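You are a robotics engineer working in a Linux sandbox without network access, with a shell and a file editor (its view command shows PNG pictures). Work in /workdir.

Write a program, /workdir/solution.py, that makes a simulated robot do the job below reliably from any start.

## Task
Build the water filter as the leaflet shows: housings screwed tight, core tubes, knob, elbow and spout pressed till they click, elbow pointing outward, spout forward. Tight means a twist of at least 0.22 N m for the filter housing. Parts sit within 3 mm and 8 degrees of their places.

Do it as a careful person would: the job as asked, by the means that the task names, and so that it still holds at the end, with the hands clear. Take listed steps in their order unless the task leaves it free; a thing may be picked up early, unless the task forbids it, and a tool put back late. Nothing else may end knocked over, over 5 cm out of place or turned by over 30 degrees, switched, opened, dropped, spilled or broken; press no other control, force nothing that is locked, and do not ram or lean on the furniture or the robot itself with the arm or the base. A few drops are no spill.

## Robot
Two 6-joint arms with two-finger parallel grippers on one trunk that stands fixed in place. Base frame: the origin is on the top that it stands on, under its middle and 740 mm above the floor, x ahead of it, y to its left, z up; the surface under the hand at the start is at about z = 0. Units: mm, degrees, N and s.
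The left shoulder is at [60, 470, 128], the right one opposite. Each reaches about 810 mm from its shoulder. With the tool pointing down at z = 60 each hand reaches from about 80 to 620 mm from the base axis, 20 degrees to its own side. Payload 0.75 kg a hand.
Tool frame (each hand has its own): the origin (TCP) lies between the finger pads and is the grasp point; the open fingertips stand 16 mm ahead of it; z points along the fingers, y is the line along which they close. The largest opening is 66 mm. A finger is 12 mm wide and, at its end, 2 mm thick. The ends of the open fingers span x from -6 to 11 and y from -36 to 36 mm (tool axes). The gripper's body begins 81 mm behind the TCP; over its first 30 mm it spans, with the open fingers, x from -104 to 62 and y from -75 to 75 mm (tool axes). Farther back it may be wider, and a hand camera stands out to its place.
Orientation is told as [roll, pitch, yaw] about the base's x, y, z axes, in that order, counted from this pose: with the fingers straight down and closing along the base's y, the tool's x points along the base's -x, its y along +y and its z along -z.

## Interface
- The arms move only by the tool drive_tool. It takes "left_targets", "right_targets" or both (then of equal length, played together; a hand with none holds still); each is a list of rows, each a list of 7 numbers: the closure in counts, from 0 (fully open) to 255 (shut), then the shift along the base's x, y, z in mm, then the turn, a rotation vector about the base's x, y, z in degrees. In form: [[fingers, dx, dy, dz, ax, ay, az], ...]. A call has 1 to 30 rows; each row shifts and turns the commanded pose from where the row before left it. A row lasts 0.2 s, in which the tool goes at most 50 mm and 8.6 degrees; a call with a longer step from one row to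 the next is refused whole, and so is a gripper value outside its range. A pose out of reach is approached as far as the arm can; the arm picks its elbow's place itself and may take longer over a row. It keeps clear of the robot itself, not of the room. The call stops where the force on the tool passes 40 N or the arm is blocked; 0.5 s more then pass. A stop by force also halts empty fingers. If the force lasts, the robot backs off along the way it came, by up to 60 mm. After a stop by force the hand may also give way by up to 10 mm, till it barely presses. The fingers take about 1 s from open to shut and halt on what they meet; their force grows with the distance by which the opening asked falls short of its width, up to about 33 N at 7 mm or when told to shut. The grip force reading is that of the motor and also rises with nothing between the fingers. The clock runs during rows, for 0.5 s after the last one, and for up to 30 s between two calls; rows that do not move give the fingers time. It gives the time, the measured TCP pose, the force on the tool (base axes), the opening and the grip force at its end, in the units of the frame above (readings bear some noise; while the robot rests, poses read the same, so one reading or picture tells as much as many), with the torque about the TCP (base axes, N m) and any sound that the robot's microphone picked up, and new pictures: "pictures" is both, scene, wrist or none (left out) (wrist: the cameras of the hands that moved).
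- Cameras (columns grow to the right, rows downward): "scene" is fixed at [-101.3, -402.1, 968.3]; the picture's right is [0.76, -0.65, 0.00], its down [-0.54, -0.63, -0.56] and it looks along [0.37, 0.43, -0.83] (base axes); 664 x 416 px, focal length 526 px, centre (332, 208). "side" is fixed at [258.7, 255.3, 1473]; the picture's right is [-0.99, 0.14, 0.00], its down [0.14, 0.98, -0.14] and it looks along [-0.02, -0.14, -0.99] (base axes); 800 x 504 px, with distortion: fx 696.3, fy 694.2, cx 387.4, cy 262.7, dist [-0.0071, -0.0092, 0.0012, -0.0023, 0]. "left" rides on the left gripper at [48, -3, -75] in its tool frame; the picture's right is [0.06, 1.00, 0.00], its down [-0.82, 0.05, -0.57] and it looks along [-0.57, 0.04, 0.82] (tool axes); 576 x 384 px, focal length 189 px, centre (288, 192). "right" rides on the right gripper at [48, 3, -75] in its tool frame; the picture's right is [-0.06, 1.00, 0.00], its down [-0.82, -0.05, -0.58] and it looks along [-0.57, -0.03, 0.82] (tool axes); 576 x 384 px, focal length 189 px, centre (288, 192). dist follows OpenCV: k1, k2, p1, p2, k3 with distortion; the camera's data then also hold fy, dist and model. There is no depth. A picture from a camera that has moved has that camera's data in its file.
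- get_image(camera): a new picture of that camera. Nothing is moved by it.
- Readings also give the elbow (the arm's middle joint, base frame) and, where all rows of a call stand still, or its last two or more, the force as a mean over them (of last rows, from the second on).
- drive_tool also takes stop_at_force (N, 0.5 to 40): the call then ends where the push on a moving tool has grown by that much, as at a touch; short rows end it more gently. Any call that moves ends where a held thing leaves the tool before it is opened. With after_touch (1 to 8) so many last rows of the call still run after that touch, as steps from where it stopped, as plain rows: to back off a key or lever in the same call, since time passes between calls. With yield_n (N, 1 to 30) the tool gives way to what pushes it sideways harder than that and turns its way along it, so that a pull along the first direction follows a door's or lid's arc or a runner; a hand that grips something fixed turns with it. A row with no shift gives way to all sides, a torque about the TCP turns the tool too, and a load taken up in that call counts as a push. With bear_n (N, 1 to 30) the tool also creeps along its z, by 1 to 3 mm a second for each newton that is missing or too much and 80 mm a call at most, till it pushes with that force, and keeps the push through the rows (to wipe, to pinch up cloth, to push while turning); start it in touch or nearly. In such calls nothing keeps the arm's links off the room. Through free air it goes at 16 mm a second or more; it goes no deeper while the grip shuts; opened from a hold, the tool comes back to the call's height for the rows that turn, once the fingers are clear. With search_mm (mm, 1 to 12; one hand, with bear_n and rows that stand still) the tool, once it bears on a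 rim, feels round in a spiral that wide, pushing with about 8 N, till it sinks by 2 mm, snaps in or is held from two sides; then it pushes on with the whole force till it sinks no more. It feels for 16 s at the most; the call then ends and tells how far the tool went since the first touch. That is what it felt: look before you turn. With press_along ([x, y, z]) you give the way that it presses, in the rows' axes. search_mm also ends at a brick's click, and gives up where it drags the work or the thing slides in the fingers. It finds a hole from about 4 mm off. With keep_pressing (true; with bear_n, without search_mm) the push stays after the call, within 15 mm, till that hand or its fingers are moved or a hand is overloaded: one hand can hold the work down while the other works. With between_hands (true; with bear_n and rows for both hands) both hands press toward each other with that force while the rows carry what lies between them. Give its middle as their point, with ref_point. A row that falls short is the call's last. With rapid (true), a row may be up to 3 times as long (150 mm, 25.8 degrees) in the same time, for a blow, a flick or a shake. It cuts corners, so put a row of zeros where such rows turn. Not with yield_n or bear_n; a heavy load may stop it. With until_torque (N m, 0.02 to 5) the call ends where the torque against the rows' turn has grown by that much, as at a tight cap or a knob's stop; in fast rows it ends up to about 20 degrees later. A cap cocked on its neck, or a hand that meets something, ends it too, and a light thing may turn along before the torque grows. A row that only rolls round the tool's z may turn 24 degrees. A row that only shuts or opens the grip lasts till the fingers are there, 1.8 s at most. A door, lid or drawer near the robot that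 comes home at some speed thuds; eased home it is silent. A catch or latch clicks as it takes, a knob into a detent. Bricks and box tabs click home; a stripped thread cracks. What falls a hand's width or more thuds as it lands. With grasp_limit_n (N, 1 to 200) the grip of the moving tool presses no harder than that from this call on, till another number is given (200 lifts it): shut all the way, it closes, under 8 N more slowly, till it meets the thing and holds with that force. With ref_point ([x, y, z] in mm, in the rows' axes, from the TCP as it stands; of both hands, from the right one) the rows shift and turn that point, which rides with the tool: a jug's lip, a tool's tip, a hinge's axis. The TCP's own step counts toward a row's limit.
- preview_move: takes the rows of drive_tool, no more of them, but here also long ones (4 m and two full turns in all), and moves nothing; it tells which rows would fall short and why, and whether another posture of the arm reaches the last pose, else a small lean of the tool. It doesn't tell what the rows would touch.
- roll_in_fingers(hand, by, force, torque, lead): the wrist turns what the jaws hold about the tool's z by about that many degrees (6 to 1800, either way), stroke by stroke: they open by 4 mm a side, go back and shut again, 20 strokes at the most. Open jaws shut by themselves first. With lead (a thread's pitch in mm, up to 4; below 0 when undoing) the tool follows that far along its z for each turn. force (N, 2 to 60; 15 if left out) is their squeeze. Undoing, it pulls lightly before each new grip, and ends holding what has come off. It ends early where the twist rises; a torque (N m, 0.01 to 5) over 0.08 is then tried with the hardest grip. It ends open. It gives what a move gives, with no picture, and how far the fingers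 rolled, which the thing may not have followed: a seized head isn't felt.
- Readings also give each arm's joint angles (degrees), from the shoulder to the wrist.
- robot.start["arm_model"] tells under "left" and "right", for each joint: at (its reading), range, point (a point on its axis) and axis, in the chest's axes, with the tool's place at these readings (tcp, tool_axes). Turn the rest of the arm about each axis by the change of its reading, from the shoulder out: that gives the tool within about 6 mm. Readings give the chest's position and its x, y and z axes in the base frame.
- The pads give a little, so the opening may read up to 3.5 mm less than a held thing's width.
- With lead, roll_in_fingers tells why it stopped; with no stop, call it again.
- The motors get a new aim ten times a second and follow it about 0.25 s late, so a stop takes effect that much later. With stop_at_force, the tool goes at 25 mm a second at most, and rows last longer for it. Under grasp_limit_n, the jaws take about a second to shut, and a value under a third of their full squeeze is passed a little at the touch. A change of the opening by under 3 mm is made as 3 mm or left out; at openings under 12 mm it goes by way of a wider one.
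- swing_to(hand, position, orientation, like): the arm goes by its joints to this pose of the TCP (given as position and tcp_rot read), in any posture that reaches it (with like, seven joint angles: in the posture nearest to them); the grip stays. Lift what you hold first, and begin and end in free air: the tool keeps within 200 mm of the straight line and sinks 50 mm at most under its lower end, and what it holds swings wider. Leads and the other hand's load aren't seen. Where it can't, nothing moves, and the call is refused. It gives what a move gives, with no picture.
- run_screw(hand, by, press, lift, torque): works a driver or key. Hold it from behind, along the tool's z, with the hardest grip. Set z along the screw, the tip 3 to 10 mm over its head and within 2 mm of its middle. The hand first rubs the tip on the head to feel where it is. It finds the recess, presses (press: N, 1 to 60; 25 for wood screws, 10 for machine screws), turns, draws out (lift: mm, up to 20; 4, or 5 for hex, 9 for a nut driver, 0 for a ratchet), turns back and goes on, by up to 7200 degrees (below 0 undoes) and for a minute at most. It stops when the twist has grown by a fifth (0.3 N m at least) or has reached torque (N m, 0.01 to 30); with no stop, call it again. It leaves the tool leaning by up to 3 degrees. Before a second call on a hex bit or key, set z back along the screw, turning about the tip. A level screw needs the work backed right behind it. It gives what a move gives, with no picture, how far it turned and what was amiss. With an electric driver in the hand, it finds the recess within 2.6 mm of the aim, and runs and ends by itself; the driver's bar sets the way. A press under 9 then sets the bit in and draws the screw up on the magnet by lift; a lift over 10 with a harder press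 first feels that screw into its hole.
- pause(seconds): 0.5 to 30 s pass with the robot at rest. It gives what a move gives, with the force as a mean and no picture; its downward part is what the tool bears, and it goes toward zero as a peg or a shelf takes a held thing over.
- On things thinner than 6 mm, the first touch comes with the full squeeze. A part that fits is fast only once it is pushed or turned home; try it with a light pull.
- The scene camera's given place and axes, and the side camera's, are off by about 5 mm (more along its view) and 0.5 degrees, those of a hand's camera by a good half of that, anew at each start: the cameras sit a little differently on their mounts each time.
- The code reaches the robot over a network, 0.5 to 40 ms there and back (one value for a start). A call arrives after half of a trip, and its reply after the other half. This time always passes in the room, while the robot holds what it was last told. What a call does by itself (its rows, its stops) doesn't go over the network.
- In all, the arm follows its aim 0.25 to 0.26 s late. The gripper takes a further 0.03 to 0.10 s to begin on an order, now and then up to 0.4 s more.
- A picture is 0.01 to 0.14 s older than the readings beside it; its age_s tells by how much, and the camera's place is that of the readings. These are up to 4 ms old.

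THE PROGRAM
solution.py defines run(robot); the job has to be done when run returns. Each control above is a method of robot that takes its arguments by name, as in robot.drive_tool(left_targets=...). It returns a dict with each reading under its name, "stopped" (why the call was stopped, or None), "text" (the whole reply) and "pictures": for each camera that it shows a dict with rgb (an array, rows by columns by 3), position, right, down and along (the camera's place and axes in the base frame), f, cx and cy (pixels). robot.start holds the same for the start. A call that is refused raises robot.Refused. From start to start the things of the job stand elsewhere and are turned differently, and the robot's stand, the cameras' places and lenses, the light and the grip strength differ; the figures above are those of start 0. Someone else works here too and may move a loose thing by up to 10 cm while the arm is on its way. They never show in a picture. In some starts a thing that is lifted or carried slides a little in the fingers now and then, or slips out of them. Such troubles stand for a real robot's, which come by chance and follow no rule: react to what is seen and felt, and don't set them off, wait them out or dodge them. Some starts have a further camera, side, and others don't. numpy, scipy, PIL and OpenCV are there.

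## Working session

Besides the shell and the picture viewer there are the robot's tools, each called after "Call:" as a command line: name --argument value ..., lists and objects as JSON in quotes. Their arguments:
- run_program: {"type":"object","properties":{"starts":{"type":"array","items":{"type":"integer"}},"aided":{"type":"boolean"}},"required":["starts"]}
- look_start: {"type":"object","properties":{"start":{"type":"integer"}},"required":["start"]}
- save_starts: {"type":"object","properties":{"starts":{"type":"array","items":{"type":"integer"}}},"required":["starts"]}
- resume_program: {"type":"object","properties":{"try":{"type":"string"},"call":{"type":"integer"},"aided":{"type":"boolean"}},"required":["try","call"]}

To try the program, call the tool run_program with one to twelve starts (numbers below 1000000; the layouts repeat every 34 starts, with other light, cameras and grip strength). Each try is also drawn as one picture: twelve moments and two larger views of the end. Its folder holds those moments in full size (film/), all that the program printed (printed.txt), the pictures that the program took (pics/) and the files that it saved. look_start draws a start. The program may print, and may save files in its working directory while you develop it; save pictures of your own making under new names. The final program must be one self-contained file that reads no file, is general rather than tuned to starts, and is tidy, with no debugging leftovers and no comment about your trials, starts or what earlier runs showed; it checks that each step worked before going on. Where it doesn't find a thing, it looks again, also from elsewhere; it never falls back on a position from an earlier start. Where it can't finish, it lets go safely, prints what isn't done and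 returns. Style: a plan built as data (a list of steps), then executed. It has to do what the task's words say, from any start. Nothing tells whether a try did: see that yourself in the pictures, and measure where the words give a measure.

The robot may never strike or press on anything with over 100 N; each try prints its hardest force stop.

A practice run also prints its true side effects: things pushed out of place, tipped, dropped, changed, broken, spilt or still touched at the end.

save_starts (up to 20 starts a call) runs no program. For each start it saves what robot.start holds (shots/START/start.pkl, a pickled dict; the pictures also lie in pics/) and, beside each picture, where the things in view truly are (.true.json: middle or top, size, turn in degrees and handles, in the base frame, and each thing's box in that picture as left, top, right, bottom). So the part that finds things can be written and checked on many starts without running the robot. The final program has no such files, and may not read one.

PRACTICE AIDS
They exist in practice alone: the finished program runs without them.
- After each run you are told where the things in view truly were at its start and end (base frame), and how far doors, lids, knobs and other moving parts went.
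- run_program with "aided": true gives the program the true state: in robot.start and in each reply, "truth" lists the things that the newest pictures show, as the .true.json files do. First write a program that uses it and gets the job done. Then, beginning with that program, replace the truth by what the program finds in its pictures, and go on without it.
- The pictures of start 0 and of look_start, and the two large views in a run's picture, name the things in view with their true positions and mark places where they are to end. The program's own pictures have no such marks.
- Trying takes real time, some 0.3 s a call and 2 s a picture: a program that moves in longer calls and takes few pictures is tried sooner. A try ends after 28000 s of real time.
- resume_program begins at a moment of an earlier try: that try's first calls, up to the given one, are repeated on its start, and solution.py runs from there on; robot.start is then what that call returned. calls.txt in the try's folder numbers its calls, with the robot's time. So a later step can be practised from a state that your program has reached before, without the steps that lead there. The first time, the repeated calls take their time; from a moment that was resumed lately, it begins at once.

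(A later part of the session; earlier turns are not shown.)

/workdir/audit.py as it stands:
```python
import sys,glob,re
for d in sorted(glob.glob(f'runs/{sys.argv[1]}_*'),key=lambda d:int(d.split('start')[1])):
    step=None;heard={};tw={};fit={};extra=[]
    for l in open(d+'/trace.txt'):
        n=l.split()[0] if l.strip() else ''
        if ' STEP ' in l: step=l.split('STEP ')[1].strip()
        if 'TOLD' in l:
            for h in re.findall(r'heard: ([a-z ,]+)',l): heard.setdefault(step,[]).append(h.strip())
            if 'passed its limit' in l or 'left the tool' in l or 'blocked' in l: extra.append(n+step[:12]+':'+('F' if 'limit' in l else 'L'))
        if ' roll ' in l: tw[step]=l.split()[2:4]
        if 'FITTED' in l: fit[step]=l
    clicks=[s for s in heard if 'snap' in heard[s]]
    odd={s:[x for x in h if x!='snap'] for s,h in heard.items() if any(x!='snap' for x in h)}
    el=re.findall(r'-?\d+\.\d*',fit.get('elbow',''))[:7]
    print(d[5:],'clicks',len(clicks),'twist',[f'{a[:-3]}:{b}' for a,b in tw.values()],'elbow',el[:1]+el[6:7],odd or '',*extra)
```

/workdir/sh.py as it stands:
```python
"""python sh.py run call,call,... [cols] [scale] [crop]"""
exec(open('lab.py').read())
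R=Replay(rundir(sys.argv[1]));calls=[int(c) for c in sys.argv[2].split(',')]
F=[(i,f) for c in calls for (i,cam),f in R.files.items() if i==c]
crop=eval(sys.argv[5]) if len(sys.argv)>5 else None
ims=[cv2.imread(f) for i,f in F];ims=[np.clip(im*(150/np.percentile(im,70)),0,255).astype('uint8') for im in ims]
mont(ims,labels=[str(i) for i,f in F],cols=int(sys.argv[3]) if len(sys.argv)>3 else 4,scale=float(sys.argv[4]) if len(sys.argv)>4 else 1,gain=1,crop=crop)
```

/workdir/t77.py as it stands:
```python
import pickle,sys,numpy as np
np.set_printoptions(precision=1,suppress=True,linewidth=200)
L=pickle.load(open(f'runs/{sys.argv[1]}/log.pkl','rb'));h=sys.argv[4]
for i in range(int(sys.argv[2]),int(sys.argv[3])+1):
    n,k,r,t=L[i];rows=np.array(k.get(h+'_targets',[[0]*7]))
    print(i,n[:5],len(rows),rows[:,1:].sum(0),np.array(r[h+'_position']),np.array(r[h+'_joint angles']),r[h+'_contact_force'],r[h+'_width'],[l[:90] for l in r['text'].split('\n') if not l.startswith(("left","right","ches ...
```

Call:
run_program --starts '[114,116,117,118,120,122,123,125,129,132,135,143]'

```text
start 114: the program ran to its end; ended at 1450 s after 734 calls; force stops 0; side effects: none; picture: runs/033_start114/film.png
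truly, at the start (base frame, mm): filter base middle [267.0, 76.0, 29.0], turned -92.0 degrees; seal ring middle [228.0, 382.0, 19.0], turned -90.0 degrees; white cartridge middle [342.0, -280.0, 35.0], turned -40.0 degrees; top disc middle [438.0, 180.0, 8.0], turned -83.0 degrees; seal ring middle [323.0, 382.0, 19.0], turned -90.0 degrees; black cartridge middle [315.0, -167.0, 35.0], turned -52.0 degrees; top disc middle [132.0, 183.0, 8.0], turned 30.0 degrees; seal ring middle [418.0, 382.0, 19.0], turned -90.0 degrees; green cartridge middle [100.0, -2.0, 35.0], turned -179.0 degrees; top disc middle [385.0, -93.0, 8.0], turned 38.0 degrees; inlet strainer middle [430.0, -151.0, 9.0], turned -137.0 degrees; check valve middle [279.0, -269.0, 9.0], turned 8.0 degrees; core tube middle [213.0, 295.0, 62.0], turned -90.0 degrees; filter housing middle [130.0, -153.0, 28.0], turned 162.0 degrees; core tube middle [268.0, 295.0, 62.0], turned -90.0 degrees; filter housing middle [168.0, -264.0, 28.0], turned -48.0 degrees
truly, at the end (base frame, mm): filter base middle [267.0, 76.0, 29.0], turned -92.0 degrees; seal ring middle [282.0, -8.0, 31.0], turned -74.0 degrees; white cartridge middle [289.0, 161.0, 79.0], turned -171.0 degrees; top disc middle [285.0, 75.0, 122.0], turned -101.0 degrees; seal ring middle [285.0, 75.0, 31.0], turned -150.0 degrees; black cartridge middle [286.0, 76.0, 79.0], turned -26.0 degrees; top disc middle [288.0, 161.0, 122.0], turned 43.0 degrees; seal ring middle [287.0, 160.0, 31.0], turned -120.0 degrees; green cartridge middle [283.0, -9.0, 79.0], turned -151.0 degrees; top disc middle [282.0, -10.0, 122.0], turned -158.0 degrees; inlet strainer middle [291.0, 218.0, 37.0], turned -135.0 degrees; check valve middle [280.0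, -68.0, 37.0], turned 42.0 degrees; core tube middle [282.0, -9.0, 82.0], turned -107.0 degrees; filter housing middle [288.0, 161.0, 91.0], turned -111.0 degrees; core tube middle [285.0, 76.0, 82.0], turned -107.0 degrees; filter housing middle [282.0, -9.0, 91.0], turned 51.0 degrees
TROUBLE 577 inlet strainer the strainer did not go into its place
TURN spout -2.5 (0.67) -2.5 (0.71)
calls 734 real 2130 cpu 86

start 116: the program ran to its end; ended at 1468 s after 742 calls; force stops 0; side effects: none; picture: runs/033_start116/film.png
truly, at the start (base frame, mm): filter base middle [325.0, -19.0, 29.0], turned -87.0 degrees; seal ring middle [282.0, 355.0, 19.0], turned -92.0 degrees; white cartridge middle [468.0, -168.0, 35.0], turned 139.0 degrees; top disc middle [151.0, 22.0, 8.0], turned 122.0 degrees; seal ring middle [376.0, 352.0, 19.0], turned -92.0 degrees; black cartridge middle [146.0, -51.0, 35.0], turned 91.0 degrees; top disc middle [175.0, 176.0, 8.0], turned 138.0 degrees; seal ring middle [471.0, 349.0, 19.0], turned -92.0 degrees; green cartridge middle [555.0, -359.0, 35.0], turned -82.0 degrees; top disc middle [442.0, -31.0, 8.0], turned -128.0 degrees; inlet strainer middle [408.0, -390.0, 9.0], turned 90.0 degrees; check valve middle [179.0, -233.0, 9.0], turned -100.0 degrees; core tube middle [264.0, 268.0, 62.0], turned -92.0 degrees; filter housing middle [98.0, -229.0, 28.0], turned 116.0 degrees; core tube middle [319.0, 267.0, 62.0], turned -92.0 degrees; filter housing middle [319.0, -265.0, 28.0], turned -18.0 degrees
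truly, at the end (base frame, mm): filter base middle [323.0, -22.0, 29.0], turned -87.0 degrees; seal ring middle [336.0, 64.0, 31.0], turned -149.0 degrees; white cartridge middle [337.0, 64.0, 79.0], turned -173.0 degrees; top disc middle [337.0, 64.0, 122.0], turned 142.0 degrees; seal ring middle [341.0, -21.0, 31.0], turned -58.0 degrees; black cartridge middle [341.0, -21.0, 79.0], turned 79.0 degrees; top disc middle [341.0, -22.0, 122.0], turned 158.0 degrees; seal ring middle [347.0, -107.0, 31.0], turned 155.0 degrees; green cartridge middle [347.0, -105.0, 79.0], turned -48.0 degrees; top disc middle [347.0, -106.0, 122.0], turned -108.0 degrees; inlet strainer middle [332.0, 122.0, 37.0], turned 97.0 degrees; check valve middle [349.0, -164.0, 37.0], turned -83.0 degrees; core tube middle [341.0, -21.0, 82.0], turned -101.0 degrees; filter housing middle [341.0, -21.0, 91.0], turned 40.0 degrees; core tube middle [346.0, -106.0, 82.0], turned -87.0 degrees; filter housing middle [346.0, -106.0, 91.0], turned -6.0 degrees
TROUBLE 680 spout stopped in row 6 (right hand): the held thing left the tool; the comma
TURN spout -1.7 (0.75) -2.0 (0.53)
calls 742 real 2112 cpu 84

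start 117: the program ran to its end; ended at 1521 s after 811 calls; force stops 0; side effects: none; picture: runs/033_start117/film.png
truly, at the start (base frame, mm): filter base middle [315.0, 21.0, 29.0], turned -88.0 degrees; seal ring middle [278.0, 332.0, 19.0], turned -90.0 degrees; white cartridge middle [265.0, -188.0, 35.0], turned 3.0 degrees; top disc middle [193.0, -38.0, 8.0], turned 30.0 degrees; seal ring middle [373.0, 332.0, 19.0], turned -90.0 degrees; black cartridge middle [530.0, -293.0, 35.0], turned 173.0 degrees; top disc middle [447.0, 24.0, 8.0], turned -158.0 degrees; seal ring middle [468.0, 332.0, 19.0], turned -90.0 degrees; green cartridge middle [135.0, -259.0, 35.0], turned 145.0 degrees; top disc middle [407.0, -213.0, 8.0], turned -107.0 degrees; inlet strainer middle [420.0, -136.0, 9.0], turned -51.0 degrees; check valve middle [437.0, 99.0, 9.0], turned 168.0 degrees; core tube middle [263.0, 245.0, 62.0], turned -90.0 degrees; filter housing middle [289.0, -295.0, 28.0], turned 106.0 degrees; core tube middle [318.0, 245.0, 62.0], turned -90.0 degrees; filter housing middle [522.0, -399.0, 28.0], turned -70.0 degrees
truly, at the end (base frame, mm): filter base middle [314.0, 23.0, 29.0], turned -88.0 degrees; seal ring middle [335.0, -61.0, 31.0], turned -125.0 degrees; white cartridge middle [329.0, 108.0, 79.0], turned -128.0 degrees; top disc middle [329.0, 108.0, 122.0], turned 47.0 degrees; seal ring middle [328.0, 108.0, 31.0], turned -148.0 degrees; black cartridge middle [332.0, 23.0, 79.0], turned -169.0 degrees; top disc middle [332.0, 23.0, 122.0], turned -171.0 degrees; seal ring middle [331.0, 23.0, 31.0], turned -148.0 degrees; green cartridge middle [334.0, -62.0, 79.0], turned 133.0 degrees; top disc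 middle [335.0, -62.0, 122.0], turned -74.0 degrees; inlet strainer middle [326.0, 167.0, 37.0], turned 6.0 degrees; check valve middle [337.0, -120.0, 37.0], turned 136.0 degrees; core tube middle [332.0, 23.0, 82.0], turned -103.0 degrees; filter housing middle [335.0, -62.0, 91.0], turned 11.0 degrees; core tube middle [335.0, -62.0, 82.0], turned -88.0 degrees; filter housing middle [332.0, 23.0, 91.0], turned 114.0 degrees
TURN spout -2.1 (0.67) -1.5 (0.60)
calls 811 real 2142 cpu 81

start 118: the program ran to its end; ended at 1405 s after 713 calls; force stops 0; side effects: none; picture: runs/033_start118/film.png
truly, at the start (base frame, mm): filter base middle [328.0, -31.0, 29.0], turned -96.0 degrees; seal ring middle [284.0, 318.0, 19.0], turned -89.0 degrees; white cartridge middle [89.0, 254.0, 35.0], turned 178.0 degrees; top disc middle [475.0, 59.0, 8.0], turned -142.0 degrees; seal ring middle [379.0, 319.0, 19.0], turned -89.0 degrees; black cartridge middle [290.0, -259.0, 35.0], turned 115.0 degrees; top disc middle [189.0, 28.0, 8.0], turned 55.0 degrees; seal ring middle [474.0, 320.0, 19.0], turned -89.0 degrees; green cartridge middle [482.0, -105.0, 35.0], turned 77.0 degrees; top disc middle [461.0, 148.0, 8.0], turned -73.0 degrees; inlet strainer middle [228.0, -247.0, 9.0], turned 2.0 degrees; check valve middle [239.0, -284.0, 9.0], turned -54.0 degrees; core tube middle [270.0, 231.0, 62.0], turned -89.0 degrees; filter housing middle [96.0, -37.0, 28.0], turned -58.0 degrees; core tube middle [325.0, 231.0, 62.0], turned -89.0 degrees; filter housing middle [420.0, -330.0, 28.0], turned 55.0 degrees
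truly, at the end (base frame, mm): filter base middle [331.0, -31.0, 29.0], turned -96.0 degrees; seal ring middle [339.0, -116.0, 31.0], turned -111.0 degrees; white cartridge middle [357.0, 52.0, 79.0], turned -144.0 degrees; top disc middle [339.0, -117.0, 122.0], turned 77.0 degrees; seal ring middle [359.0, 53.0, 31.0], turned -141.0 degrees; black cartridge middle [349.0, -33.0, 79.0], turned 124.0 degrees; top disc middle [349.0, -32.0, 122.0], turned -98.0 degrees; seal ring middle [349.0, -34.0, 31.0], turned -50.0 degrees; green cartridge middle [340.0, -117.0, 79.0], turned 84.0 degrees; top disc middle [357.0, 52.0, 122.0], turned -153.0 degrees; inlet strainer middle [364.0, 110.0, 37.0], turned 16.0 degrees; check valve middle [333.0, -175.0, 37.0], turned -31.0 degrees; core tube middle [349.0, -33.0, 82.0], turned -111.0 degrees; filter housing middle [339.0, -117.0, 91.0], turned -96.0 degrees; core tube middle [339.0, -117.0, 82.0], turned -96.0 degrees; filter housing middle [349.0, -33.0, 91.0], turned 7.0 degrees
TURN spout -2.2 (0.68) -2.4 (0.59)
calls 713 real 2069 cpu 82

start 120: the program ran to its end; ended at 1409 s after 744 calls; force stops 0; side effects: none; picture: runs/033_start120/film.png
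truly, at the start (base frame, mm): filter base middle [314.0, 58.0, 29.0], turned -90.0 degrees; seal ring middle [276.0, 385.0, 19.0], turned -79.0 degrees; white cartridge middle [164.0, 53.0, 35.0], turned -14.0 degrees; top disc middle [461.0, 181.0, 8.0], turned -93.0 degrees; seal ring middle [369.0, 404.0, 19.0], turned -79.0 degrees; black cartridge middle [333.0, -272.0, 35.0], turned 154.0 degrees; top disc middle [488.0, -8.0, 8.0], turned -14.0 degrees; seal ring middle [462.0, 423.0, 19.0], turned -79.0 degrees; green cartridge middle [554.0, -345.0, 35.0], turned -55.0 degrees; top disc middle [177.0, -55.0, 8.0], turned 146.0 degrees; inlet strainer middle [98.0, -81.0, 9.0], turned 36.0 degrees; check valve middle [425.0, -72.0, 9.0], turned 69.0 degrees; core tube middle [279.0, 297.0, 62.0], turned -79.0 degrees; filter housing middle [334.0, -190.0, 28.0], turned 174.0 degrees; core tube middle [333.0, 308.0, 62.0], turned -79.0 degrees; filter housing middle [133.0, -246.0, 28.0], turned 131.0 degrees
truly, at the end (base frame, mm): filter base middle [314.0, 57.0, 29.0], turned -91.0 degrees; seal ring middle [332.0, -27.0, 31.0], turned -66.0 degrees; white cartridge middle [332.0, 142.0, 79.0], turned 14.0 degrees; top disc middle [332.0, 58.0, 122.0], turned -123.0 degrees; seal ring middle [333.0, 143.0, 31.0], turned -136.0 degrees; black cartridge middle [332.0, 57.0, 79.0], turned -27.0 degrees; top disc middle [331.0, -28.0, 122.0], turned 1.0 degrees; seal ring middle [331.0, 57.0, 31.0], turned -161.0 degrees; green cartridge middle [331.0, -27.0, 79.0], turned -13.0 degrees; top disc middle [332.0, 142.0, 122.0], turned 179.0 degrees; inlet strainer middle [333.0, 201.0, 37.0], turned 32.0 degrees; check valve middle [330.0, -86.0,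 37.0], turned 52.0 degrees; core tube middle [331.0, -28.0, 82.0], turned -106.0 degrees; filter housing middle [332.0, 57.0, 91.0], turned 128.0 degrees; core tube middle [332.0, 57.0, 82.0], turned -106.0 degrees; filter housing middle [333.0, 142.0, 91.0], turned 169.0 degrees
TROUBLE 297 sediment housing stopped in row 6 (right hand): the held thing left the tool; the comma
TURN spout 4.5 (0.69) 2.5 (0.60)
calls 744 real 2047 cpu 85

start 122: the program ran to its end; ended at 1470 s after 759 calls; force stops 0; side effects: none; picture: runs/033_start122/film.png
truly, at the start (base frame, mm): filter base middle [317.0, 18.0, 29.0], turned -89.0 degrees; seal ring middle [172.0, 335.0, 19.0], turned -77.0 degrees; white cartridge middle [306.0, -243.0, 35.0], turned -179.0 degrees; top disc middle [467.0, -8.0, 8.0], turned 0.0 degrees; seal ring middle [265.0, 356.0, 19.0], turned -77.0 degrees; black cartridge middle [238.0, -202.0, 35.0], turned -90.0 degrees; top disc middle [444.0, 70.0, 8.0], turned 122.0 degrees; seal ring middle [357.0, 377.0, 19.0], turned -77.0 degrees; green cartridge middle [180.0, 65.0, 35.0], turned -179.0 degrees; top disc middle [477.0, 226.0, 8.0], turned -151.0 degrees; inlet strainer middle [412.0, -134.0, 9.0], turned 102.0 degrees; check valve middle [487.0, -80.0, 9.0], turned 111.0 degrees; core tube middle [177.0, 247.0, 62.0], turned -77.0 degrees; filter housing middle [133.0, -188.0, 28.0], turned 30.0 degrees; core tube middle [230.0, 259.0, 62.0], turned -77.0 degrees; filter housing middle [417.0, -231.0, 28.0], turned 11.0 degrees
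truly, at the end (base frame, mm): filter base middle [316.0, 19.0, 29.0], turned -89.0 degrees; seal ring middle [336.0, -64.0, 31.0], turned 45.0 degrees; white cartridge middle [332.0, 105.0, 79.0], turned 1.0 degrees; top disc middle [336.0, -66.0, 122.0], turned 16.0 degrees; seal ring middle [334.0, 19.0, 31.0], turned -84.0 degrees; black cartridge middle [334.0, 20.0, 79.0], turned -89.0 degrees; top disc middle [335.0, 19.0, 122.0], turned 109.0 degrees; seal ring middle [333.0, 104.0, 31.0], turned -150.0 degrees; green cartridge middle [335.0, -66.0, 79.0], turned 166.0 degrees; top disc middle [332.0, 105.0, 122.0], turned 180.0 degrees; inlet strainer middle [331.0, 162.0, 37.0], turned -175.0 degrees; check valve middle [337.0, -123.0, 37.0], turned 139.0 degrees; core tube middle [332.0, 104.0, 82.0], turned -73.0 degrees; filter housing middle [332.0, 104.0, 91.0], turned -166.0 degrees; core tube middle [334.0, 19.0, 82.0], turned -89.0 degrees; filter housing middle [336.0, -66.0, 91.0], turned 73.0 degrees
TROUBLE 56 carbon seal ring the fingers missed the ring
TROUBLE 73 carbon seal ring the fingers missed the ring
TURN spout -0.4 (0.70) -2.0 (0.66)
calls 759 real 1999 cpu 92

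start 123: the program ran to its end; ended at 1500 s after 812 calls; force stops 0; side effects: none; picture: runs/033_start123/film.png
truly, at the start (base frame, mm): filter base middle [254.0, 21.0, 29.0], turned -90.0 degrees; seal ring middle [228.0, 332.0, 19.0], turned -90.0 degrees; white cartridge middle [51.0, -76.0, 35.0], turned 9.0 degrees; top disc middle [468.0, 430.0, 8.0], turned -163.0 degrees; seal ring middle [323.0, 332.0, 19.0], turned -90.0 degrees; black cartridge middle [210.0, -227.0, 35.0], turned -87.0 degrees; top disc middle [511.0, 311.0, 8.0], turned 164.0 degrees; seal ring middle [418.0, 332.0, 19.0], turned -90.0 degrees; green cartridge middle [395.0, -296.0, 35.0], turned -108.0 degrees; top disc middle [364.0, -23.0, 8.0], turned -105.0 degrees; inlet strainer middle [455.0, -277.0, 9.0], turned 143.0 degrees; check valve middle [219.0, -306.0, 9.0], turned 7.0 degrees; core tube middle [213.0, 245.0, 62.0], turned -90.0 degrees; filter housing middle [83.0, -293.0, 28.0], turned 62.0 degrees; core tube middle [268.0, 245.0, 62.0], turned -90.0 degrees; filter housing middle [402.0, -146.0, 28.0], turned 67.0 degrees
truly, at the end (base frame, mm): filter base middle [255.0, 24.0, 29.0], turned -90.0 degrees; seal ring middle [274.0, 25.0, 31.0], turned -160.0 degrees; white cartridge middle [273.0, 109.0, 79.0], turned 39.0 degrees; top disc middle [273.0, 24.0, 122.0], turned 76.0 degrees; seal ring middle [274.0, 109.0, 31.0], turned -150.0 degrees; black cartridge middle [274.0, 24.0, 79.0], turned -77.0 degrees; top disc middle [273.0, 109.0, 122.0], turned 119.0 degrees; seal ring middle [274.0, -61.0, 31.0], turned 95.0 degrees; green cartridge middle [274.0, -61.0, 79.0], turned -78.0 degrees; top disc middle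 [274.0, -61.0, 122.0], turned -45.0 degrees; inlet strainer middle [273.0, 167.0, 37.0], turned -143.0 degrees; check valve middle [274.0, -119.0, 37.0], turned 42.0 degrees; core tube middle [274.0, -61.0, 82.0], turned -91.0 degrees; filter housing middle [273.0, 24.0, 91.0], turned -126.0 degrees; core tube middle [273.0, 24.0, 82.0], turned -105.0 degrees; filter housing middle [274.0, -61.0, 91.0], turned 116.0 degrees
TURN spout -1.0 (0.75) -0.7 (0.70)
calls 812 real 2111 cpu 88

start 125: the program ran to its end; ended at 1307 s after 664 calls; force stops 0; side effects: none; picture: runs/033_start125/film.png
truly, at the start (base frame, mm): filter base middle [142.0, 13.0, 29.0], turned 90.0 degrees; seal ring middle [154.0, 333.0, 19.0], turned -92.0 degrees; white cartridge middle [207.0, -244.0, 35.0], turned -32.0 degrees; top disc middle [265.0, 53.0, 8.0], turned 136.0 degrees; seal ring middle [249.0, 330.0, 19.0], turned -92.0 degrees; black cartridge middle [487.0, -110.0, 35.0], turned 8.0 degrees; top disc middle [341.0, 46.0, 8.0], turned -79.0 degrees; seal ring middle [344.0, 326.0, 19.0], turned -92.0 degrees; green cartridge middle [406.0, -151.0, 35.0], turned -156.0 degrees; top disc middle [457.0, -30.0, 8.0], turned -43.0 degrees; inlet strainer middle [238.0, -338.0, 9.0], turned -172.0 degrees; check valve middle [158.0, -342.0, 9.0], turned -90.0 degrees; core tube middle [136.0, 246.0, 62.0], turned -92.0 degrees; filter housing middle [491.0, -283.0, 28.0], turned 174.0 degrees; core tube middle [191.0, 245.0, 62.0], turned -92.0 degrees; filter housing middle [348.0, -341.0, 28.0], turned 132.0 degrees
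truly, at the end (base frame, mm): filter base middle [141.0, 14.0, 29.0], turned 90.0 degrees; seal ring middle [124.0, 99.0, 31.0], turned -62.0 degrees; white cartridge middle [123.0, -71.0, 79.0], turned -18.0 degrees; top disc middle [123.0, -72.0, 122.0], turned 149.0 degrees; seal ring middle [123.0, -71.0, 31.0], turned -77.0 degrees; black cartridge middle [123.0, 14.0, 79.0], turned 52.0 degrees; top disc middle [124.0, 14.0, 122.0], turned -95.0 degrees; seal ring middle [123.0, 13.0, 31.0], turned -166.0 degrees; green cartridge middle [124.0, 99.0, 79.0], turned -141.0 degrees; top disc middle [124.0, 99.0, 122.0], turned 2.0 degrees; inlet strainer middle [123.0, -129.0, 37.0], turned -130.0 degrees; check valve middle [125.0, 157.0, 37.0], turned -19.0 degrees; core tube middle [123.0, -71.0, 82.0], turned -121.0 degrees; filter housing middle [123.0, -71.0, 91.0], turned 40.0 degrees; core tube middle [124.0, 99.0, 82.0], turned -109.0 degrees; filter housing middle [123.0, 14.0, 91.0], turned 37.0 degrees
TURN spout 1.2 (0.74) 2.3 (0.55)
calls 664 real 1889 cpu 76

start 129: the program ran to its end; ended at 1350 s after 698 calls; force stops 0; side effects: none; picture: runs/033_start129/film.png
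truly, at the start (base frame, mm): filter base middle [354.0, 25.0, 29.0], turned -90.0 degrees; seal ring middle [278.0, 332.0, 19.0], turned -90.0 degrees; white cartridge middle [562.0, -288.0, 35.0], turned -179.0 degrees; top disc middle [223.0, 449.0, 8.0], turned -44.0 degrees; seal ring middle [373.0, 332.0, 19.0], turned -90.0 degrees; black cartridge middle [132.0, -136.0, 35.0], turned -22.0 degrees; top disc middle [485.0, 143.0, 8.0], turned -15.0 degrees; seal ring middle [468.0, 332.0, 19.0], turned -90.0 degrees; green cartridge middle [503.0, -328.0, 35.0], turned -1.0 degrees; top disc middle [185.0, 21.0, 8.0], turned 164.0 degrees; inlet strainer middle [195.0, -35.0, 9.0], turned -123.0 degrees; check valve middle [389.0, -251.0, 9.0], turned -64.0 degrees; core tube middle [263.0, 245.0, 62.0], turned -90.0 degrees; filter housing middle [240.0, -374.0, 28.0], turned 135.0 degrees; core tube middle [318.0, 245.0, 62.0], turned -90.0 degrees; filter housing middle [432.0, -314.0, 58.0], turned -69.0 degrees
truly, at the end (base frame, mm): filter base middle [355.0, 27.0, 29.0], turned -90.0 degrees; seal ring middle [373.0, 113.0, 31.0], turned -135.0 degrees; white cartridge middle [373.0, 113.0, 79.0], turned 121.0 degrees; top disc middle [373.0, -58.0, 122.0], turned 90.0 degrees; seal ring middle [373.0, 27.0, 31.0], turned -61.0 degrees; black cartridge middle [373.0, 27.0, 79.0], turned -9.0 degrees; top disc middle [373.0, 27.0, 122.0], turned -46.0 degrees; seal ring middle [373.0, -57.0, 31.0], turned 0.0 degrees; green cartridge middle [374.0, -58.0, 79.0], turned -60.0 degrees; top disc middle [373.0, 112.0, 122.0], turned -168.0 degrees; inlet strainer middle [372.0, 171.0, 37.0], turned -128.0 degrees; check valve middle [372.0,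 -115.0, 37.0], turned -24.0 degrees; core tube middle [373.0, 27.0, 82.0], turned -105.0 degrees; filter housing middle [373.0, -58.0, 91.0], turned -151.0 degrees; core tube middle [373.0, -58.0, 82.0], turned -91.0 degrees; filter housing middle [372.0, 112.0, 91.0], turned -135.0 degrees
TROUBLE 662 spout a pose was out of reach
TURN spout 1.9 (0.75) 2.6 (0.70)
calls 698 real 1964 cpu 78

start 132: the program ran to its end; ended at 1344 s after 698 calls; force stops 0; side effects: none; picture: runs/033_start132/film.png
truly, at the start (base frame, mm): filter base middle [256.0, 26.0, 29.0], turned 89.0 degrees; seal ring middle [267.0, 341.0, 19.0], turned -82.0 degrees; white cartridge middle [403.0, -77.0, 35.0], turned 49.0 degrees; top disc middle [446.0, 102.0, 8.0], turned 83.0 degrees; seal ring middle [361.0, 355.0, 19.0], turned -82.0 degrees; black cartridge middle [232.0, -385.0, 35.0], turned -88.0 degrees; top disc middle [410.0, -179.0, 8.0], turned 178.0 degrees; seal ring middle [455.0, 368.0, 19.0], turned -82.0 degrees; green cartridge middle [88.0, -100.0, 35.0], turned 76.0 degrees; top disc middle [384.0, 75.0, 8.0], turned 90.0 degrees; inlet strainer middle [462.0, 170.0, 9.0], turned 19.0 degrees; check valve middle [322.0, -367.0, 9.0], turned -19.0 degrees; core tube middle [264.0, 253.0, 62.0], turned -82.0 degrees; filter housing middle [304.0, -211.0, 28.0], turned -119.0 degrees; core tube middle [319.0, 261.0, 62.0], turned -82.0 degrees; filter housing middle [363.0, -308.0, 58.0], turned -90.0 degrees
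truly, at the end (base frame, mm): filter base middle [254.0, 23.0, 29.0], turned 89.0 degrees; seal ring middle [235.0, -62.0, 31.0], turned -60.0 degrees; white cartridge middle [236.0, -62.0, 79.0], turned 79.0 degrees; top disc middle [236.0, 22.0, 122.0], turned 68.0 degrees; seal ring middle [237.0, 24.0, 31.0], turned -151.0 degrees; black cartridge middle [236.0, 22.0, 79.0], turned -103.0 degrees; top disc middle [236.0, -62.0, 122.0], turned -153.0 degrees; seal ring middle [237.0, 108.0, 31.0], turned -151.0 degrees; green cartridge middle [238.0, 108.0, 79.0], turned 105.0 degrees; top disc middle [237.0, 108.0, 122.0], turned 73.0 degrees; inlet strainer middle [234.0, -120.0, 37.0], turned -70.0 degrees; check valve middle [238.0, 166.0, 37.0], turned 70.0 degrees; core tube middle [235.0, -62.0, 82.0], turned -106.0 degrees; filter housing middle [237.0, 108.0, 91.0], turned -115.0 degrees; core tube middle [237.0, 108.0, 82.0], turned -105.0 degrees; filter housing middle [235.0, -62.0, 91.0], turned -65.0 degrees
TURN spout 1.4 (0.71) 0.9 (0.62)
calls 698 real 1871 cpu 76

start 135: the program ran to its end; ended at 1693 s after 851 calls; force stops 0; side effects: none; picture: runs/033_start135/film.png
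truly, at the start (base frame, mm): filter base middle [306.0, -22.0, 29.0], turned -89.0 degrees; seal ring middle [262.0, 309.0, 19.0], turned -90.0 degrees; white cartridge middle [178.0, 87.0, 35.0], turned 23.0 degrees; top disc middle [187.0, 448.0, 8.0], turned 99.0 degrees; seal ring middle [357.0, 309.0, 19.0], turned -90.0 degrees; black cartridge middle [488.0, -212.0, 35.0], turned -161.0 degrees; top disc middle [376.0, 469.0, 8.0], turned -108.0 degrees; seal ring middle [452.0, 309.0, 19.0], turned -90.0 degrees; green cartridge middle [159.0, -173.0, 35.0], turned -54.0 degrees; top disc middle [425.0, -88.0, 8.0], turned -126.0 degrees; inlet strainer middle [420.0, -34.0, 9.0], turned -74.0 degrees; check valve middle [504.0, 12.0, 9.0], turned -157.0 degrees; core tube middle [248.0, 222.0, 62.0], turned -90.0 degrees; filter housing middle [338.0, -320.0, 28.0], turned 25.0 degrees; core tube middle [303.0, 222.0, 62.0], turned -90.0 degrees; filter housing middle [130.0, -324.0, 28.0], turned 134.0 degrees
truly, at the end (base frame, mm): filter base middle [307.0, -23.0, 29.0], turned -89.0 degrees; seal ring middle [324.0, 61.0, 31.0], turned -150.0 degrees; white cartridge middle [323.0, 62.0, 79.0], turned 39.0 degrees; top disc middle [326.0, -107.0, 122.0], turned -112.0 degrees; seal ring middle [324.0, -22.0, 31.0], turned -61.0 degrees; black cartridge middle [325.0, -22.0, 79.0], turned -131.0 degrees; top disc middle [323.0, 62.0, 122.0], turned -167.0 degrees; seal ring middle [326.0, -107.0, 31.0], turned -122.0 degrees; green cartridge middle [326.0, -107.0, 79.0], turned -70.0 degrees; top disc middle [324.0, -23.0, 122.0], turned 116.0 degrees; inlet strainer middle [323.0, 120.0, 37.0], turned -112.0 degrees; check valve middle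 [326.0, -166.0, 37.0], turned -140.0 degrees; core tube middle [325.0, -23.0, 82.0], turned -105.0 degrees; filter housing middle [325.0, -23.0, 91.0], turned -37.0 degrees; core tube middle [325.0, -108.0, 82.0], turned -90.0 degrees; filter housing middle [324.0, 62.0, 91.0], turned -146.0 degrees
TROUBLE 86 mineral seal ring stopped in row 11 (right hand): the held thing left the tool; the comm
TROUBLE 138 mineral seal ring the ring does not go home
TROUBLE 148 mineral seal ring the fingers missed the ring
TROUBLE 179 mineral seal ring no ring is to be seen
TROUBLE 203 mineral seal ring no ring is to be seen
TROUBLE 227 mineral seal ring no ring is to be seen
TROUBLE 251 mineral seal ring no ring is to be seen
NOT DONE mineral seal ring no ring is to be seen
TURN spout -0.5 (0.69) -2.9 (0.57)
calls 851 real 2218 cpu 86

start 143: the program ran to its end; ended at 1253 s after 664 calls; force stops 0; side effects: none; picture: runs/033_start143/film.png
truly, at the start (base frame, mm): filter base middle [281.0, 205.0, 29.0], turned -93.0 degrees; seal ring middle [278.0, 532.0, 19.0], turned -90.0 degrees; white cartridge middle [242.0, -184.0, 35.0], turned 177.0 degrees; top disc middle [148.0, 354.0, 8.0], turned -56.0 degrees; seal ring middle [373.0, 532.0, 19.0], turned -90.0 degrees; black cartridge middle [468.0, -35.0, 35.0], turned 135.0 degrees; top disc middle [426.0, 342.0, 8.0], turned -64.0 degrees; seal ring middle [468.0, 532.0, 19.0], turned -90.0 degrees; green cartridge middle [310.0, -68.0, 35.0], turned 58.0 degrees; top disc middle [467.0, 45.0, 8.0], turned 33.0 degrees; inlet strainer middle [300.0, -11.0, 9.0], turned -128.0 degrees; check valve middle [399.0, 50.0, 9.0], turned 55.0 degrees; core tube middle [263.0, 445.0, 62.0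], turned -90.0 degrees; filter housing middle [143.0, -60.0, 28.0], turned -99.0 degrees; core tube middle [318.0, 445.0, 62.0], turned -90.0 degrees; filter housing middle [455.0, -136.0, 28.0], turned 146.0 degrees
truly, at the end (base frame, mm): filter base middle [280.0, 206.0, 29.0], turned -92.0 degrees; seal ring middle [302.0, 290.0, 31.0], turned -122.0 degrees; white cartridge middle [302.0, 289.0, 79.0], turned 84.0 degrees; top disc middle [295.0, 120.0, 122.0], turned -86.0 degrees; seal ring middle [295.0, 121.0, 31.0], turned -154.0 degrees; black cartridge middle [298.0, 205.0, 79.0], turned 147.0 degrees; top disc middle [302.0, 290.0, 122.0], turned -80.0 degrees; seal ring middle [298.0, 205.0, 31.0], turned -138.0 degrees; green cartridge middle [294.0, 120.0, 79.0], turned 58.0 degrees; top disc middle [298.0, 205.0, 122.0], turned 31.0 degrees; inlet strainer middle [304.0, 348.0, 37.0], turned -145.0 degrees; check valve middle [292.0, 63.0, 37.0], turned 174.0 degrees; core tube middle [298.0, 205.0, 82.0], turned -123.0 degrees; filter housing middle [295.0, 120.0, 91.0], turned 21.0 degrees; core tube middle [295.0, 120.0, 82.0], turned -153.0 degrees; filter housing middle [301.0, 290.0, 91.0], turned 1.0 degrees
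TURN spout 1.4 (0.66) 1.4 (0.64)
calls 664 real 1818 cpu 74
```

```bash
cd /workdir && python audit.py 033; grep -v "settle\|sink" runs/033_start135/trace.txt | awk -F'[][]' '$2>=78 && $2<=182' | cut -c1-175 | grep -v "resync\|\] base\|opened"
```

```text
033_start114 clicks 6 twist ['1107:0.65', '1107:0.52', '1097:0.52'] elbow ['0.47', '1.18'] 
033_start116 clicks 6 twist ['1100:0.61', '1114:0.70', '1107:0.59'] elbow ['0.56', '-0.94']  [680]spout:L
033_start117 clicks 6 twist ['1114:0.58', '1104:0.69', '1188:0.46'] elbow ['0.50', '0.31'] 
033_start118 clicks 6 twist ['1107:0.77', '1127:0.67', '1118:0.68'] elbow ['0.56', '-1.26'] 
033_start120 clicks 6 twist ['1087:0.52', '1108:0.45', '1107:0.71'] elbow ['0.55', '0.85']  [297]sediment hou:L
033_start122 clicks 6 twist ['1107:0.61', '1101:0.50', '1107:0.61'] elbow ['0.52', '0.57'] 
033_start123 clicks 6 twist ['1107:0.66', '1110:0.57', '1111:0.58'] elbow ['0.53', '-1.25'] 
033_start125 clicks 6 twist ['1087:0.59', '1107:0.49', '1101:0.67'] elbow ['0.61', '-1.62'] 
033_start129 clicks 6 twist ['1090:0.61', '1088:0.46', '1106:0.75'] elbow ['0.59', '0.42'] 
033_start132 clicks 6 twist ['1097:0.62', '1101:0.60', '1087:0.67'] elbow ['0.67', '-0.12'] 
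033_start135 clicks 6 twist ['1090:0.57', '1118:0.52', '1104:0.66'] elbow ['0.48', '1.56']  [86]mineral seal:L
033_start143 clicks 6 twist ['1104:0.74', '1094:0.78', '1087:0.67'] elbow ['0.51', '-0.34'] 
[79] confirm ring 0.72 [ 0.06  0.17 -0.06 -0.07  0.    0.  ] [0.72 0.72] 
[79] choose mineral seal ring right 1.37 3.70 0 12 [165.61 -74.93   0.  ] None
[81] confirm ring 0.91 [-0.67  1.11  1.46  0.   -0.06  0.  ] [0.91 0.9 ] 
[82] confirm ring 0.75 [-0.15  0.22  1.56  0.03  0.01  0.  ] [0.75 0.75] 
[84] gripped 4.40 28.40 [-0.21 -1.82 -1.73 -0.08  0.05  0.16]
[85] held ring 4.40  0.43 [-0.63  0.02  0.24  0.77 -0.17 -2.16] 0.54 [-1.65 -0.06  0.38  1.85 -5.64  0.15]
[86] TOLD stopped in row 11 (right hand): the held thing left the tool; the commanded pose is now the measured one
[86] TROUBLE mineral seal ring stopped in row 11 (right hand): the held thing left the tool; the commanded pose is now the measured one
[91] FITTED mineral seal ring 0.72 [ -2.4   -3.68   7.35   9.3  -14.97   0.77] [0.72 0.71 0.58 0.49 0.37 0.33 0.23 0.57 0.72 0.71 0.69 0.7 ]
[91] hover right 1.21 8
[100] tamped mineral seal ring [ 0.84  0.81 28.67 -0.05 -0.25  0.3 ]
[102] FITTED mineral seal ring 0.78 [ -3.87  -1.39   9.75  11.69 -19.49  -2.3 ] [0.64 0.5  0.42 0.45 0.47 0.26 0.32 0.67 0.76 0.75 0.78 0.27]
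[102] hover right 8.80 8
[113] pressed 6 [-0.05  0.85 28.73  0.2  -0.11 -0.04] [2.6, 5.7, 16.7] 
[113] tamped mineral seal ring [-0.05  0.85 28.73  0.2  -0.11 -0.04]
[115] FITTED mineral seal ring 0.77 [ -3.83  -1.63   9.68  12.58 -18.86  -2.39] [0.45 0.46 0.43 0.44 0.47 0.28 0.28 0.65 0.74 0.73 0.77 0.29]
[115] hover right 9.22 12
[124] tamped mineral seal ring [-0.61  0.58 28.54  0.07 -0.26  0.22]
[126] FITTED mineral seal ring 0.71 [-0.59 -2.63  8.55 20.83 -0.14  1.51] [0.46 0.54 0.55 0.58 0.31 0.36 0.32 0.29 0.47 0.71 0.7  0.7 ]
[126] hover right 8.96 15
[136] tamped mineral seal ring [ 0.93  1.29 28.7   0.09 -0.13 -0.14]
[138] FITTED mineral seal ring 0.72 [ 0.91 -1.36  8.8  14.55 15.    0.01] [0.46 0.48 0.46 0.5  0.68 0.6  0.25 0.28 0.29 0.51 0.67 0.72]
[138] TROUBLE mineral seal ring the ring does not go home
[141] choose mineral seal ring right 3.12 3.70 0 15 [ 324.43 -108.54   40.8 ] None
[142] confirm ring 0.74 [-0.17  0.18 -2.72  0.89 -0.37 -2.11] [0.74 0.73] leans
[143] confirm ring 0.72 [-0.45  0.15 -1.54  2.32  0.42 -1.33] [0.72 0.72] leans
[145] gripped 0.00 22.60 [-0.    0.26  0.15  0.19 -0.15  0.33]
[148] TROUBLE mineral seal ring the fingers missed the ring
[153] discover ring [] [0.09 0.04 0.   0.  ]
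[155] discover ring [] [0.09 0.05 0.  ]
[156] discover ring [] [0.09 0.07 0.05]
[157] discover ring [] [0.11 0.07 0.06]
[173] discover ring [] [0.02 0.   0.  ]
[175] discover ring [] [0.02 0.   0.  ]
[177] discover ring [] [0.05 0.01 0.  ]
[178] discover ring [] [0.05 0.01 0.01]
[179] discover ring [] [0.05 0.01 0.01]
[179] TROUBLE mineral seal ring no ring is to be seen
```

```bash
cd /workdir && python sh.py 033_start135 85,90,91,102,115,126,138,142,143,147,153,155 4 0.7; grep "sink\|tamped\|hover" runs/033_start135/trace.txt | awk -F'[][]' '$2>=91 && $2<=137' | cut -c1-100 | head -34; python t77.py 033_start135 85 91 right
```

```text
[91] hover right 1.21 8
[94] sink [-0.06 -0.15  8.9  -0.4   0.04  0.28] [-6.9, -10.5, 1.1]
[95] sink [ 0.78  0.86  7.94 -0.13 -0.27  0.26] [3.4, 5.3, 2.6]
[96] sink [ 0.61  0.83  7.05  0.09 -0.28  0.24] [4.0, 5.0, 2.8]
[97] sink [-0.23  0.04  4.72 -0.32  0.07  0.25] [-4.4, -6.4, 1.5]
[98] sink [ 0.41  0.45  3.16 -0.05 -0.24  0.32] [3.8, 4.7, 2.6]
[99] sink [ 0.37  0.58  1.09 -0.23 -0.12  0.31] [-5.2, -8.6, 1.6]
[100] sink [ 0.84  0.81  0.67 -0.05 -0.25  0.3 ] [7.2, 11.6, 6.0]
[100] tamped mineral seal ring [ 0.84  0.81 28.67 -0.05 -0.25  0.3 ]
[102] hover right 8.80 8
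[105] sink [-0.05  0.25 12.73 -0.31  0.1   0.08] [-5.5, -8.8, 0.5]
[106] sink [ 0.47  0.03 11.16 -0.14 -0.26 -0.06] [4.3, 4.5, 3.4]
[107] sink [ 0.77  0.6   9.08 -0.19 -0.18 -0.07] [-2.0, -5.5, 1.8]
[108] sink [ 0.97  0.28  6.83 -0.06 -0.45 -0.1 ] [5.4, 5.6, 3.1]
[109] sink [-0.41  0.77  3.72 -0.14 -0.06  0.29] [-4.2, -5.4, 2.2]
[110] sink [ 0.32  0.34  1.79 -0.41 -0.21  0.38] [-6.8, -10.2, 1.4]
[111] sink [ 0.23  0.4   1.67 -0.51 -0.25  0.28] [-4.7, -8.0, 4.1]
[112] sink [ 0.26  0.73  1.32 -0.24 -0.57  0.35] [7.0, 7.7, 8.5]
[113] tamped mineral seal ring [-0.05  0.85 28.73  0.2  -0.11 -0.04]
[115] hover right 9.22 12
[119] sink [-0.19  0.4  12.46 -0.09 -0.02  0.23] [4.5, 6.9, 2.4]
[120] sink [ 0.27  0.95 10.74 -0.09 -0.12  0.32] [-4.2, -4.5, 2.4]
[121] sink [-0.58  0.44  7.63 -0.02 -0.23  0.18] [5.0, 7.9, 1.0]
[122] sink [-0.41  0.37  5.35 -0.21 -0.13  0.28] [-6.6, -9.8, 1.2]
[123] sink [ 0.47  1.18  3.34 -0.02 -0.25  0.26] [-3.5, -5.6, 2.5]
[124] sink [-0.61  0.58  0.54  0.07 -0.26  0.22] [6.0, 8.8, 3.4]
[124] tamped mineral seal ring [-0.61  0.58 28.54  0.07 -0.26  0.22]
[126] hover right 8.96 15
[129] sink [ 0.11  0.58 12.39  0.2  -0.03  0.04] [4.5, 6.4, 2.1]
[130] sink [ 0.41  0.74 10.11  0.13  0.04  0.02] [-6.5, -9.6, -1.5]
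[131] sink [ 0.28  0.86  8.11 -0.09  0.12  0.02] [-5.6, -7.7, 0.8]
[132] sink [ 0.45  0.05  4.9   0.04 -0.04 -0.02] [5.2, 8.3, 1.1]
[133] sink [-0.44  1.    3.53  0.19  0.09  0.07] [-6.4, -9.7, -0.2]
[134] sink [ 0.75  0.18  1.3  -0.38 -0.03  0.17] [-7.9, -11.7, -0.7]
85 drive 6 [ 0.9  1.  44.1  1.1 -0.4 -0.2] [138.9 -57.6  57.3] [80.5 18.   0.  99.4 -3.  61.5  6.8] [0.2, -0.4, -7.4] 4.4 []
86 drive 11 [165.7 -35.1   1.6  -2.3   1.2 -17.6] [304.8 -86.7  77. ] [58.3 22.6  0.  88.  -2.2 68.3  1.5] [1.5, 5.1, 2.1] 0.0 ['stopped in row 11 (right hand): the held thing left the tool; the commanded pose is now th']
87 drive 1 [ 1.8  2.3 11.5  1.3 -0.9  0.1] [305.1 -86.   78.6] [58.3 22.6  0.  87.7 -2.2 68.6  1.5] [-1.4, -1.8, -6.8] 0.0 []
88 drive 2 [0. 0. 0. 0. 0. 0.] [305.4 -85.7  79.2] [58.3 22.5  0.  87.7 -2.2 68.6  1.5] [1.2, 2.2, -5.1] 9.9 []
89 drive 5 [ 1.   1.1 43.2  1.1 -0.8 -0.4] [307.8 -84.3 118.5] [58.3 20.   0.  83.8 -2.4 73.8  1.6] [0.4, 0.1, -7.0] 9.9 []
90 swing 1 [0 0 0 0 0 0] [307.6 -84.2 118.7] [58.3 20.   0.  83.8 -2.4 73.8  1.6] [2.1, 4.1, -0.5] 9.9 []
91 drive 5 [ 36.2   4.4  76.9 -12.2   6.8  -6.5] [342.3 -78.9 202. ] [ 55.3  36.7   0.   40.7  -3.  113.4   3.1] [-14.3, -19.0, -8.6] 66.0 []
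```

View /workdir/v/a.png

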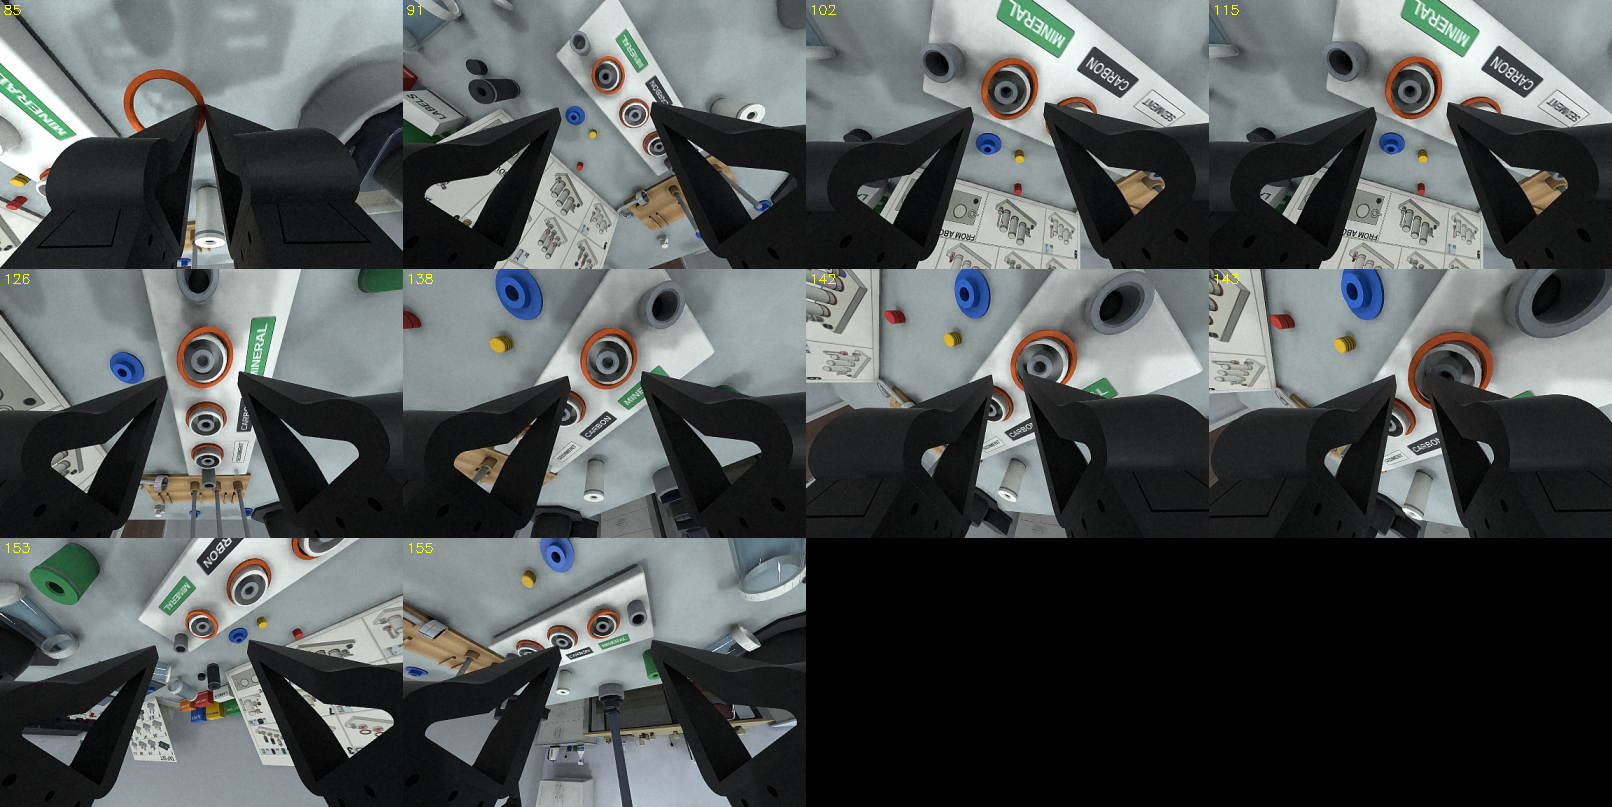

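```bash
cd /workdir && grep -v "sink" runs/033_start122/trace.txt | awk -F'[][]' '$2>=48 && $2<=86' | cut -c1-150 | grep -v "resync\|\] base\|opened"; python sh.py 033_start122 50,51,55,66,67,72,79,80 4 0.7
```

```text
[49] FITTED sediment seal ring 0.79 [ 0.74  1.1  -0.75 -0.29  0.09  0.02] [0.77 0.78 0.79 0.37 0.35 0.38 0.27 0.29 0.42 0.64 0.6  0.75]
[49] STEP carbon seal ring
[50] choose carbon seal ring left 2.57 3.70 0 6 [268.67 355.6   17.19] None
[51] confirm ring 0.55 [-0.59 -0.05 -0.69  0.02  0.05 -0.  ] [0.55 0.55] 
[52] confirm ring 0.43 [ 0.13  0.4  -0.2   0.06  0.06 -0.  ] [0.43 0.43 0.31] 
[52] settle 0 [ 0.32  0.26  0.16  0.12  0.11 -0.08]
[53] gripped 8.90 29.70 [ 0.42  0.28  0.35  0.1   0.21 -0.08]
[56] TROUBLE carbon seal ring the fingers missed the ring
[61] discover ring [(0.86, 268, 355, 19)] [1.   0.86]
[61] choose carbon seal ring left 2.92 3.70 0 4 [268.05 354.74  16.93] None
[62] confirm ring 0.48 [ 0.73 -0.46 -0.24  0.   -0.   -0.  ] [0.48 0.48 0.33] 
[63] confirm ring 0.49 [-1.05 -4.09 -0.95  0.08  0.06 -0.  ] [0.49 0.39 0.36] 
[63] settle 0 [-4.42 -4.62 -2.42  0.1   0.8   0.04]
[64] settle 1 [-3.23 -2.94 -2.22 -0.45  0.7   0.44]
[65] settle 2 [-2.72 -1.04 -1.99 -0.37  0.35  0.34]
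[66] settle 3 [-3.29 -0.47 -1.68  0.07  0.4   0.23]
[67] settle 4 [-3.08  0.27 -1.5   0.05  0.62  0.34]
[68] settle 5 [-1.57  1.09 -1.75  0.26  0.02 -0.08]
[70] gripped 15.90 30.10 [-1.47  1.5  -2.05  0.25  0.02  0.02]
[73] TROUBLE carbon seal ring the fingers missed the ring
[78] leaning 0.67 [ -0.     0.04   1.   165.34 326.06  12.63]
[78] leaning 0.69 [  0.01  -0.02   1.   265.26 341.25  16.77]
[78] discover ring [(0.59, 265, 341, 19), (0.58, 158, 321, 10)] [1.05 0.59 0.58 0.57 0.44 0.02 0.01]
[78] choose carbon seal ring left 1.98 3.70 0 19 [265.26 341.25  16.77] None
[79] confirm ring 0.62 [ 0.4  -0.09 -0.24  0.01  0.01  0.  ] [0.62 0.62] 
[80] confirm ring 0.64 [-0.18 -0.01 -0.52 -0.04  0.    0.  ] [0.64 0.64] 
[80] settle 0 [ 1.61  0.55  0.58 -0.3  -0.2  -0.1 ]
[81] settle 1 [ 0.41  0.32  0.17 -0.02 -0.13 -0.1 ]
[82] gripped 4.10 29.80 [ 0.21  0.65 -0.25 -0.06  0.07 -0.1 ]
[83] held ring 4.10  0.51 [-0.11  0.02  0.13 -0.05  0.05  0.38] 0.47 [-0.2  -0.1  -0.09 -2.02 -1.48  0.28]
[84] held ring 4.10  0.56 [-0.13 -0.03  0.38 -0.46 -0.13  0.49] 0.55 [-0.28  0.01  0.47 -0.58 -1.06  0.23]
[85] settle 0 [-1.11 -0.88 -0.35 -0.23 -0.03  0.02]
[86] settle 1 [-0.36 -0.64  0.67 -0.05 -0.24  0.23]
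```

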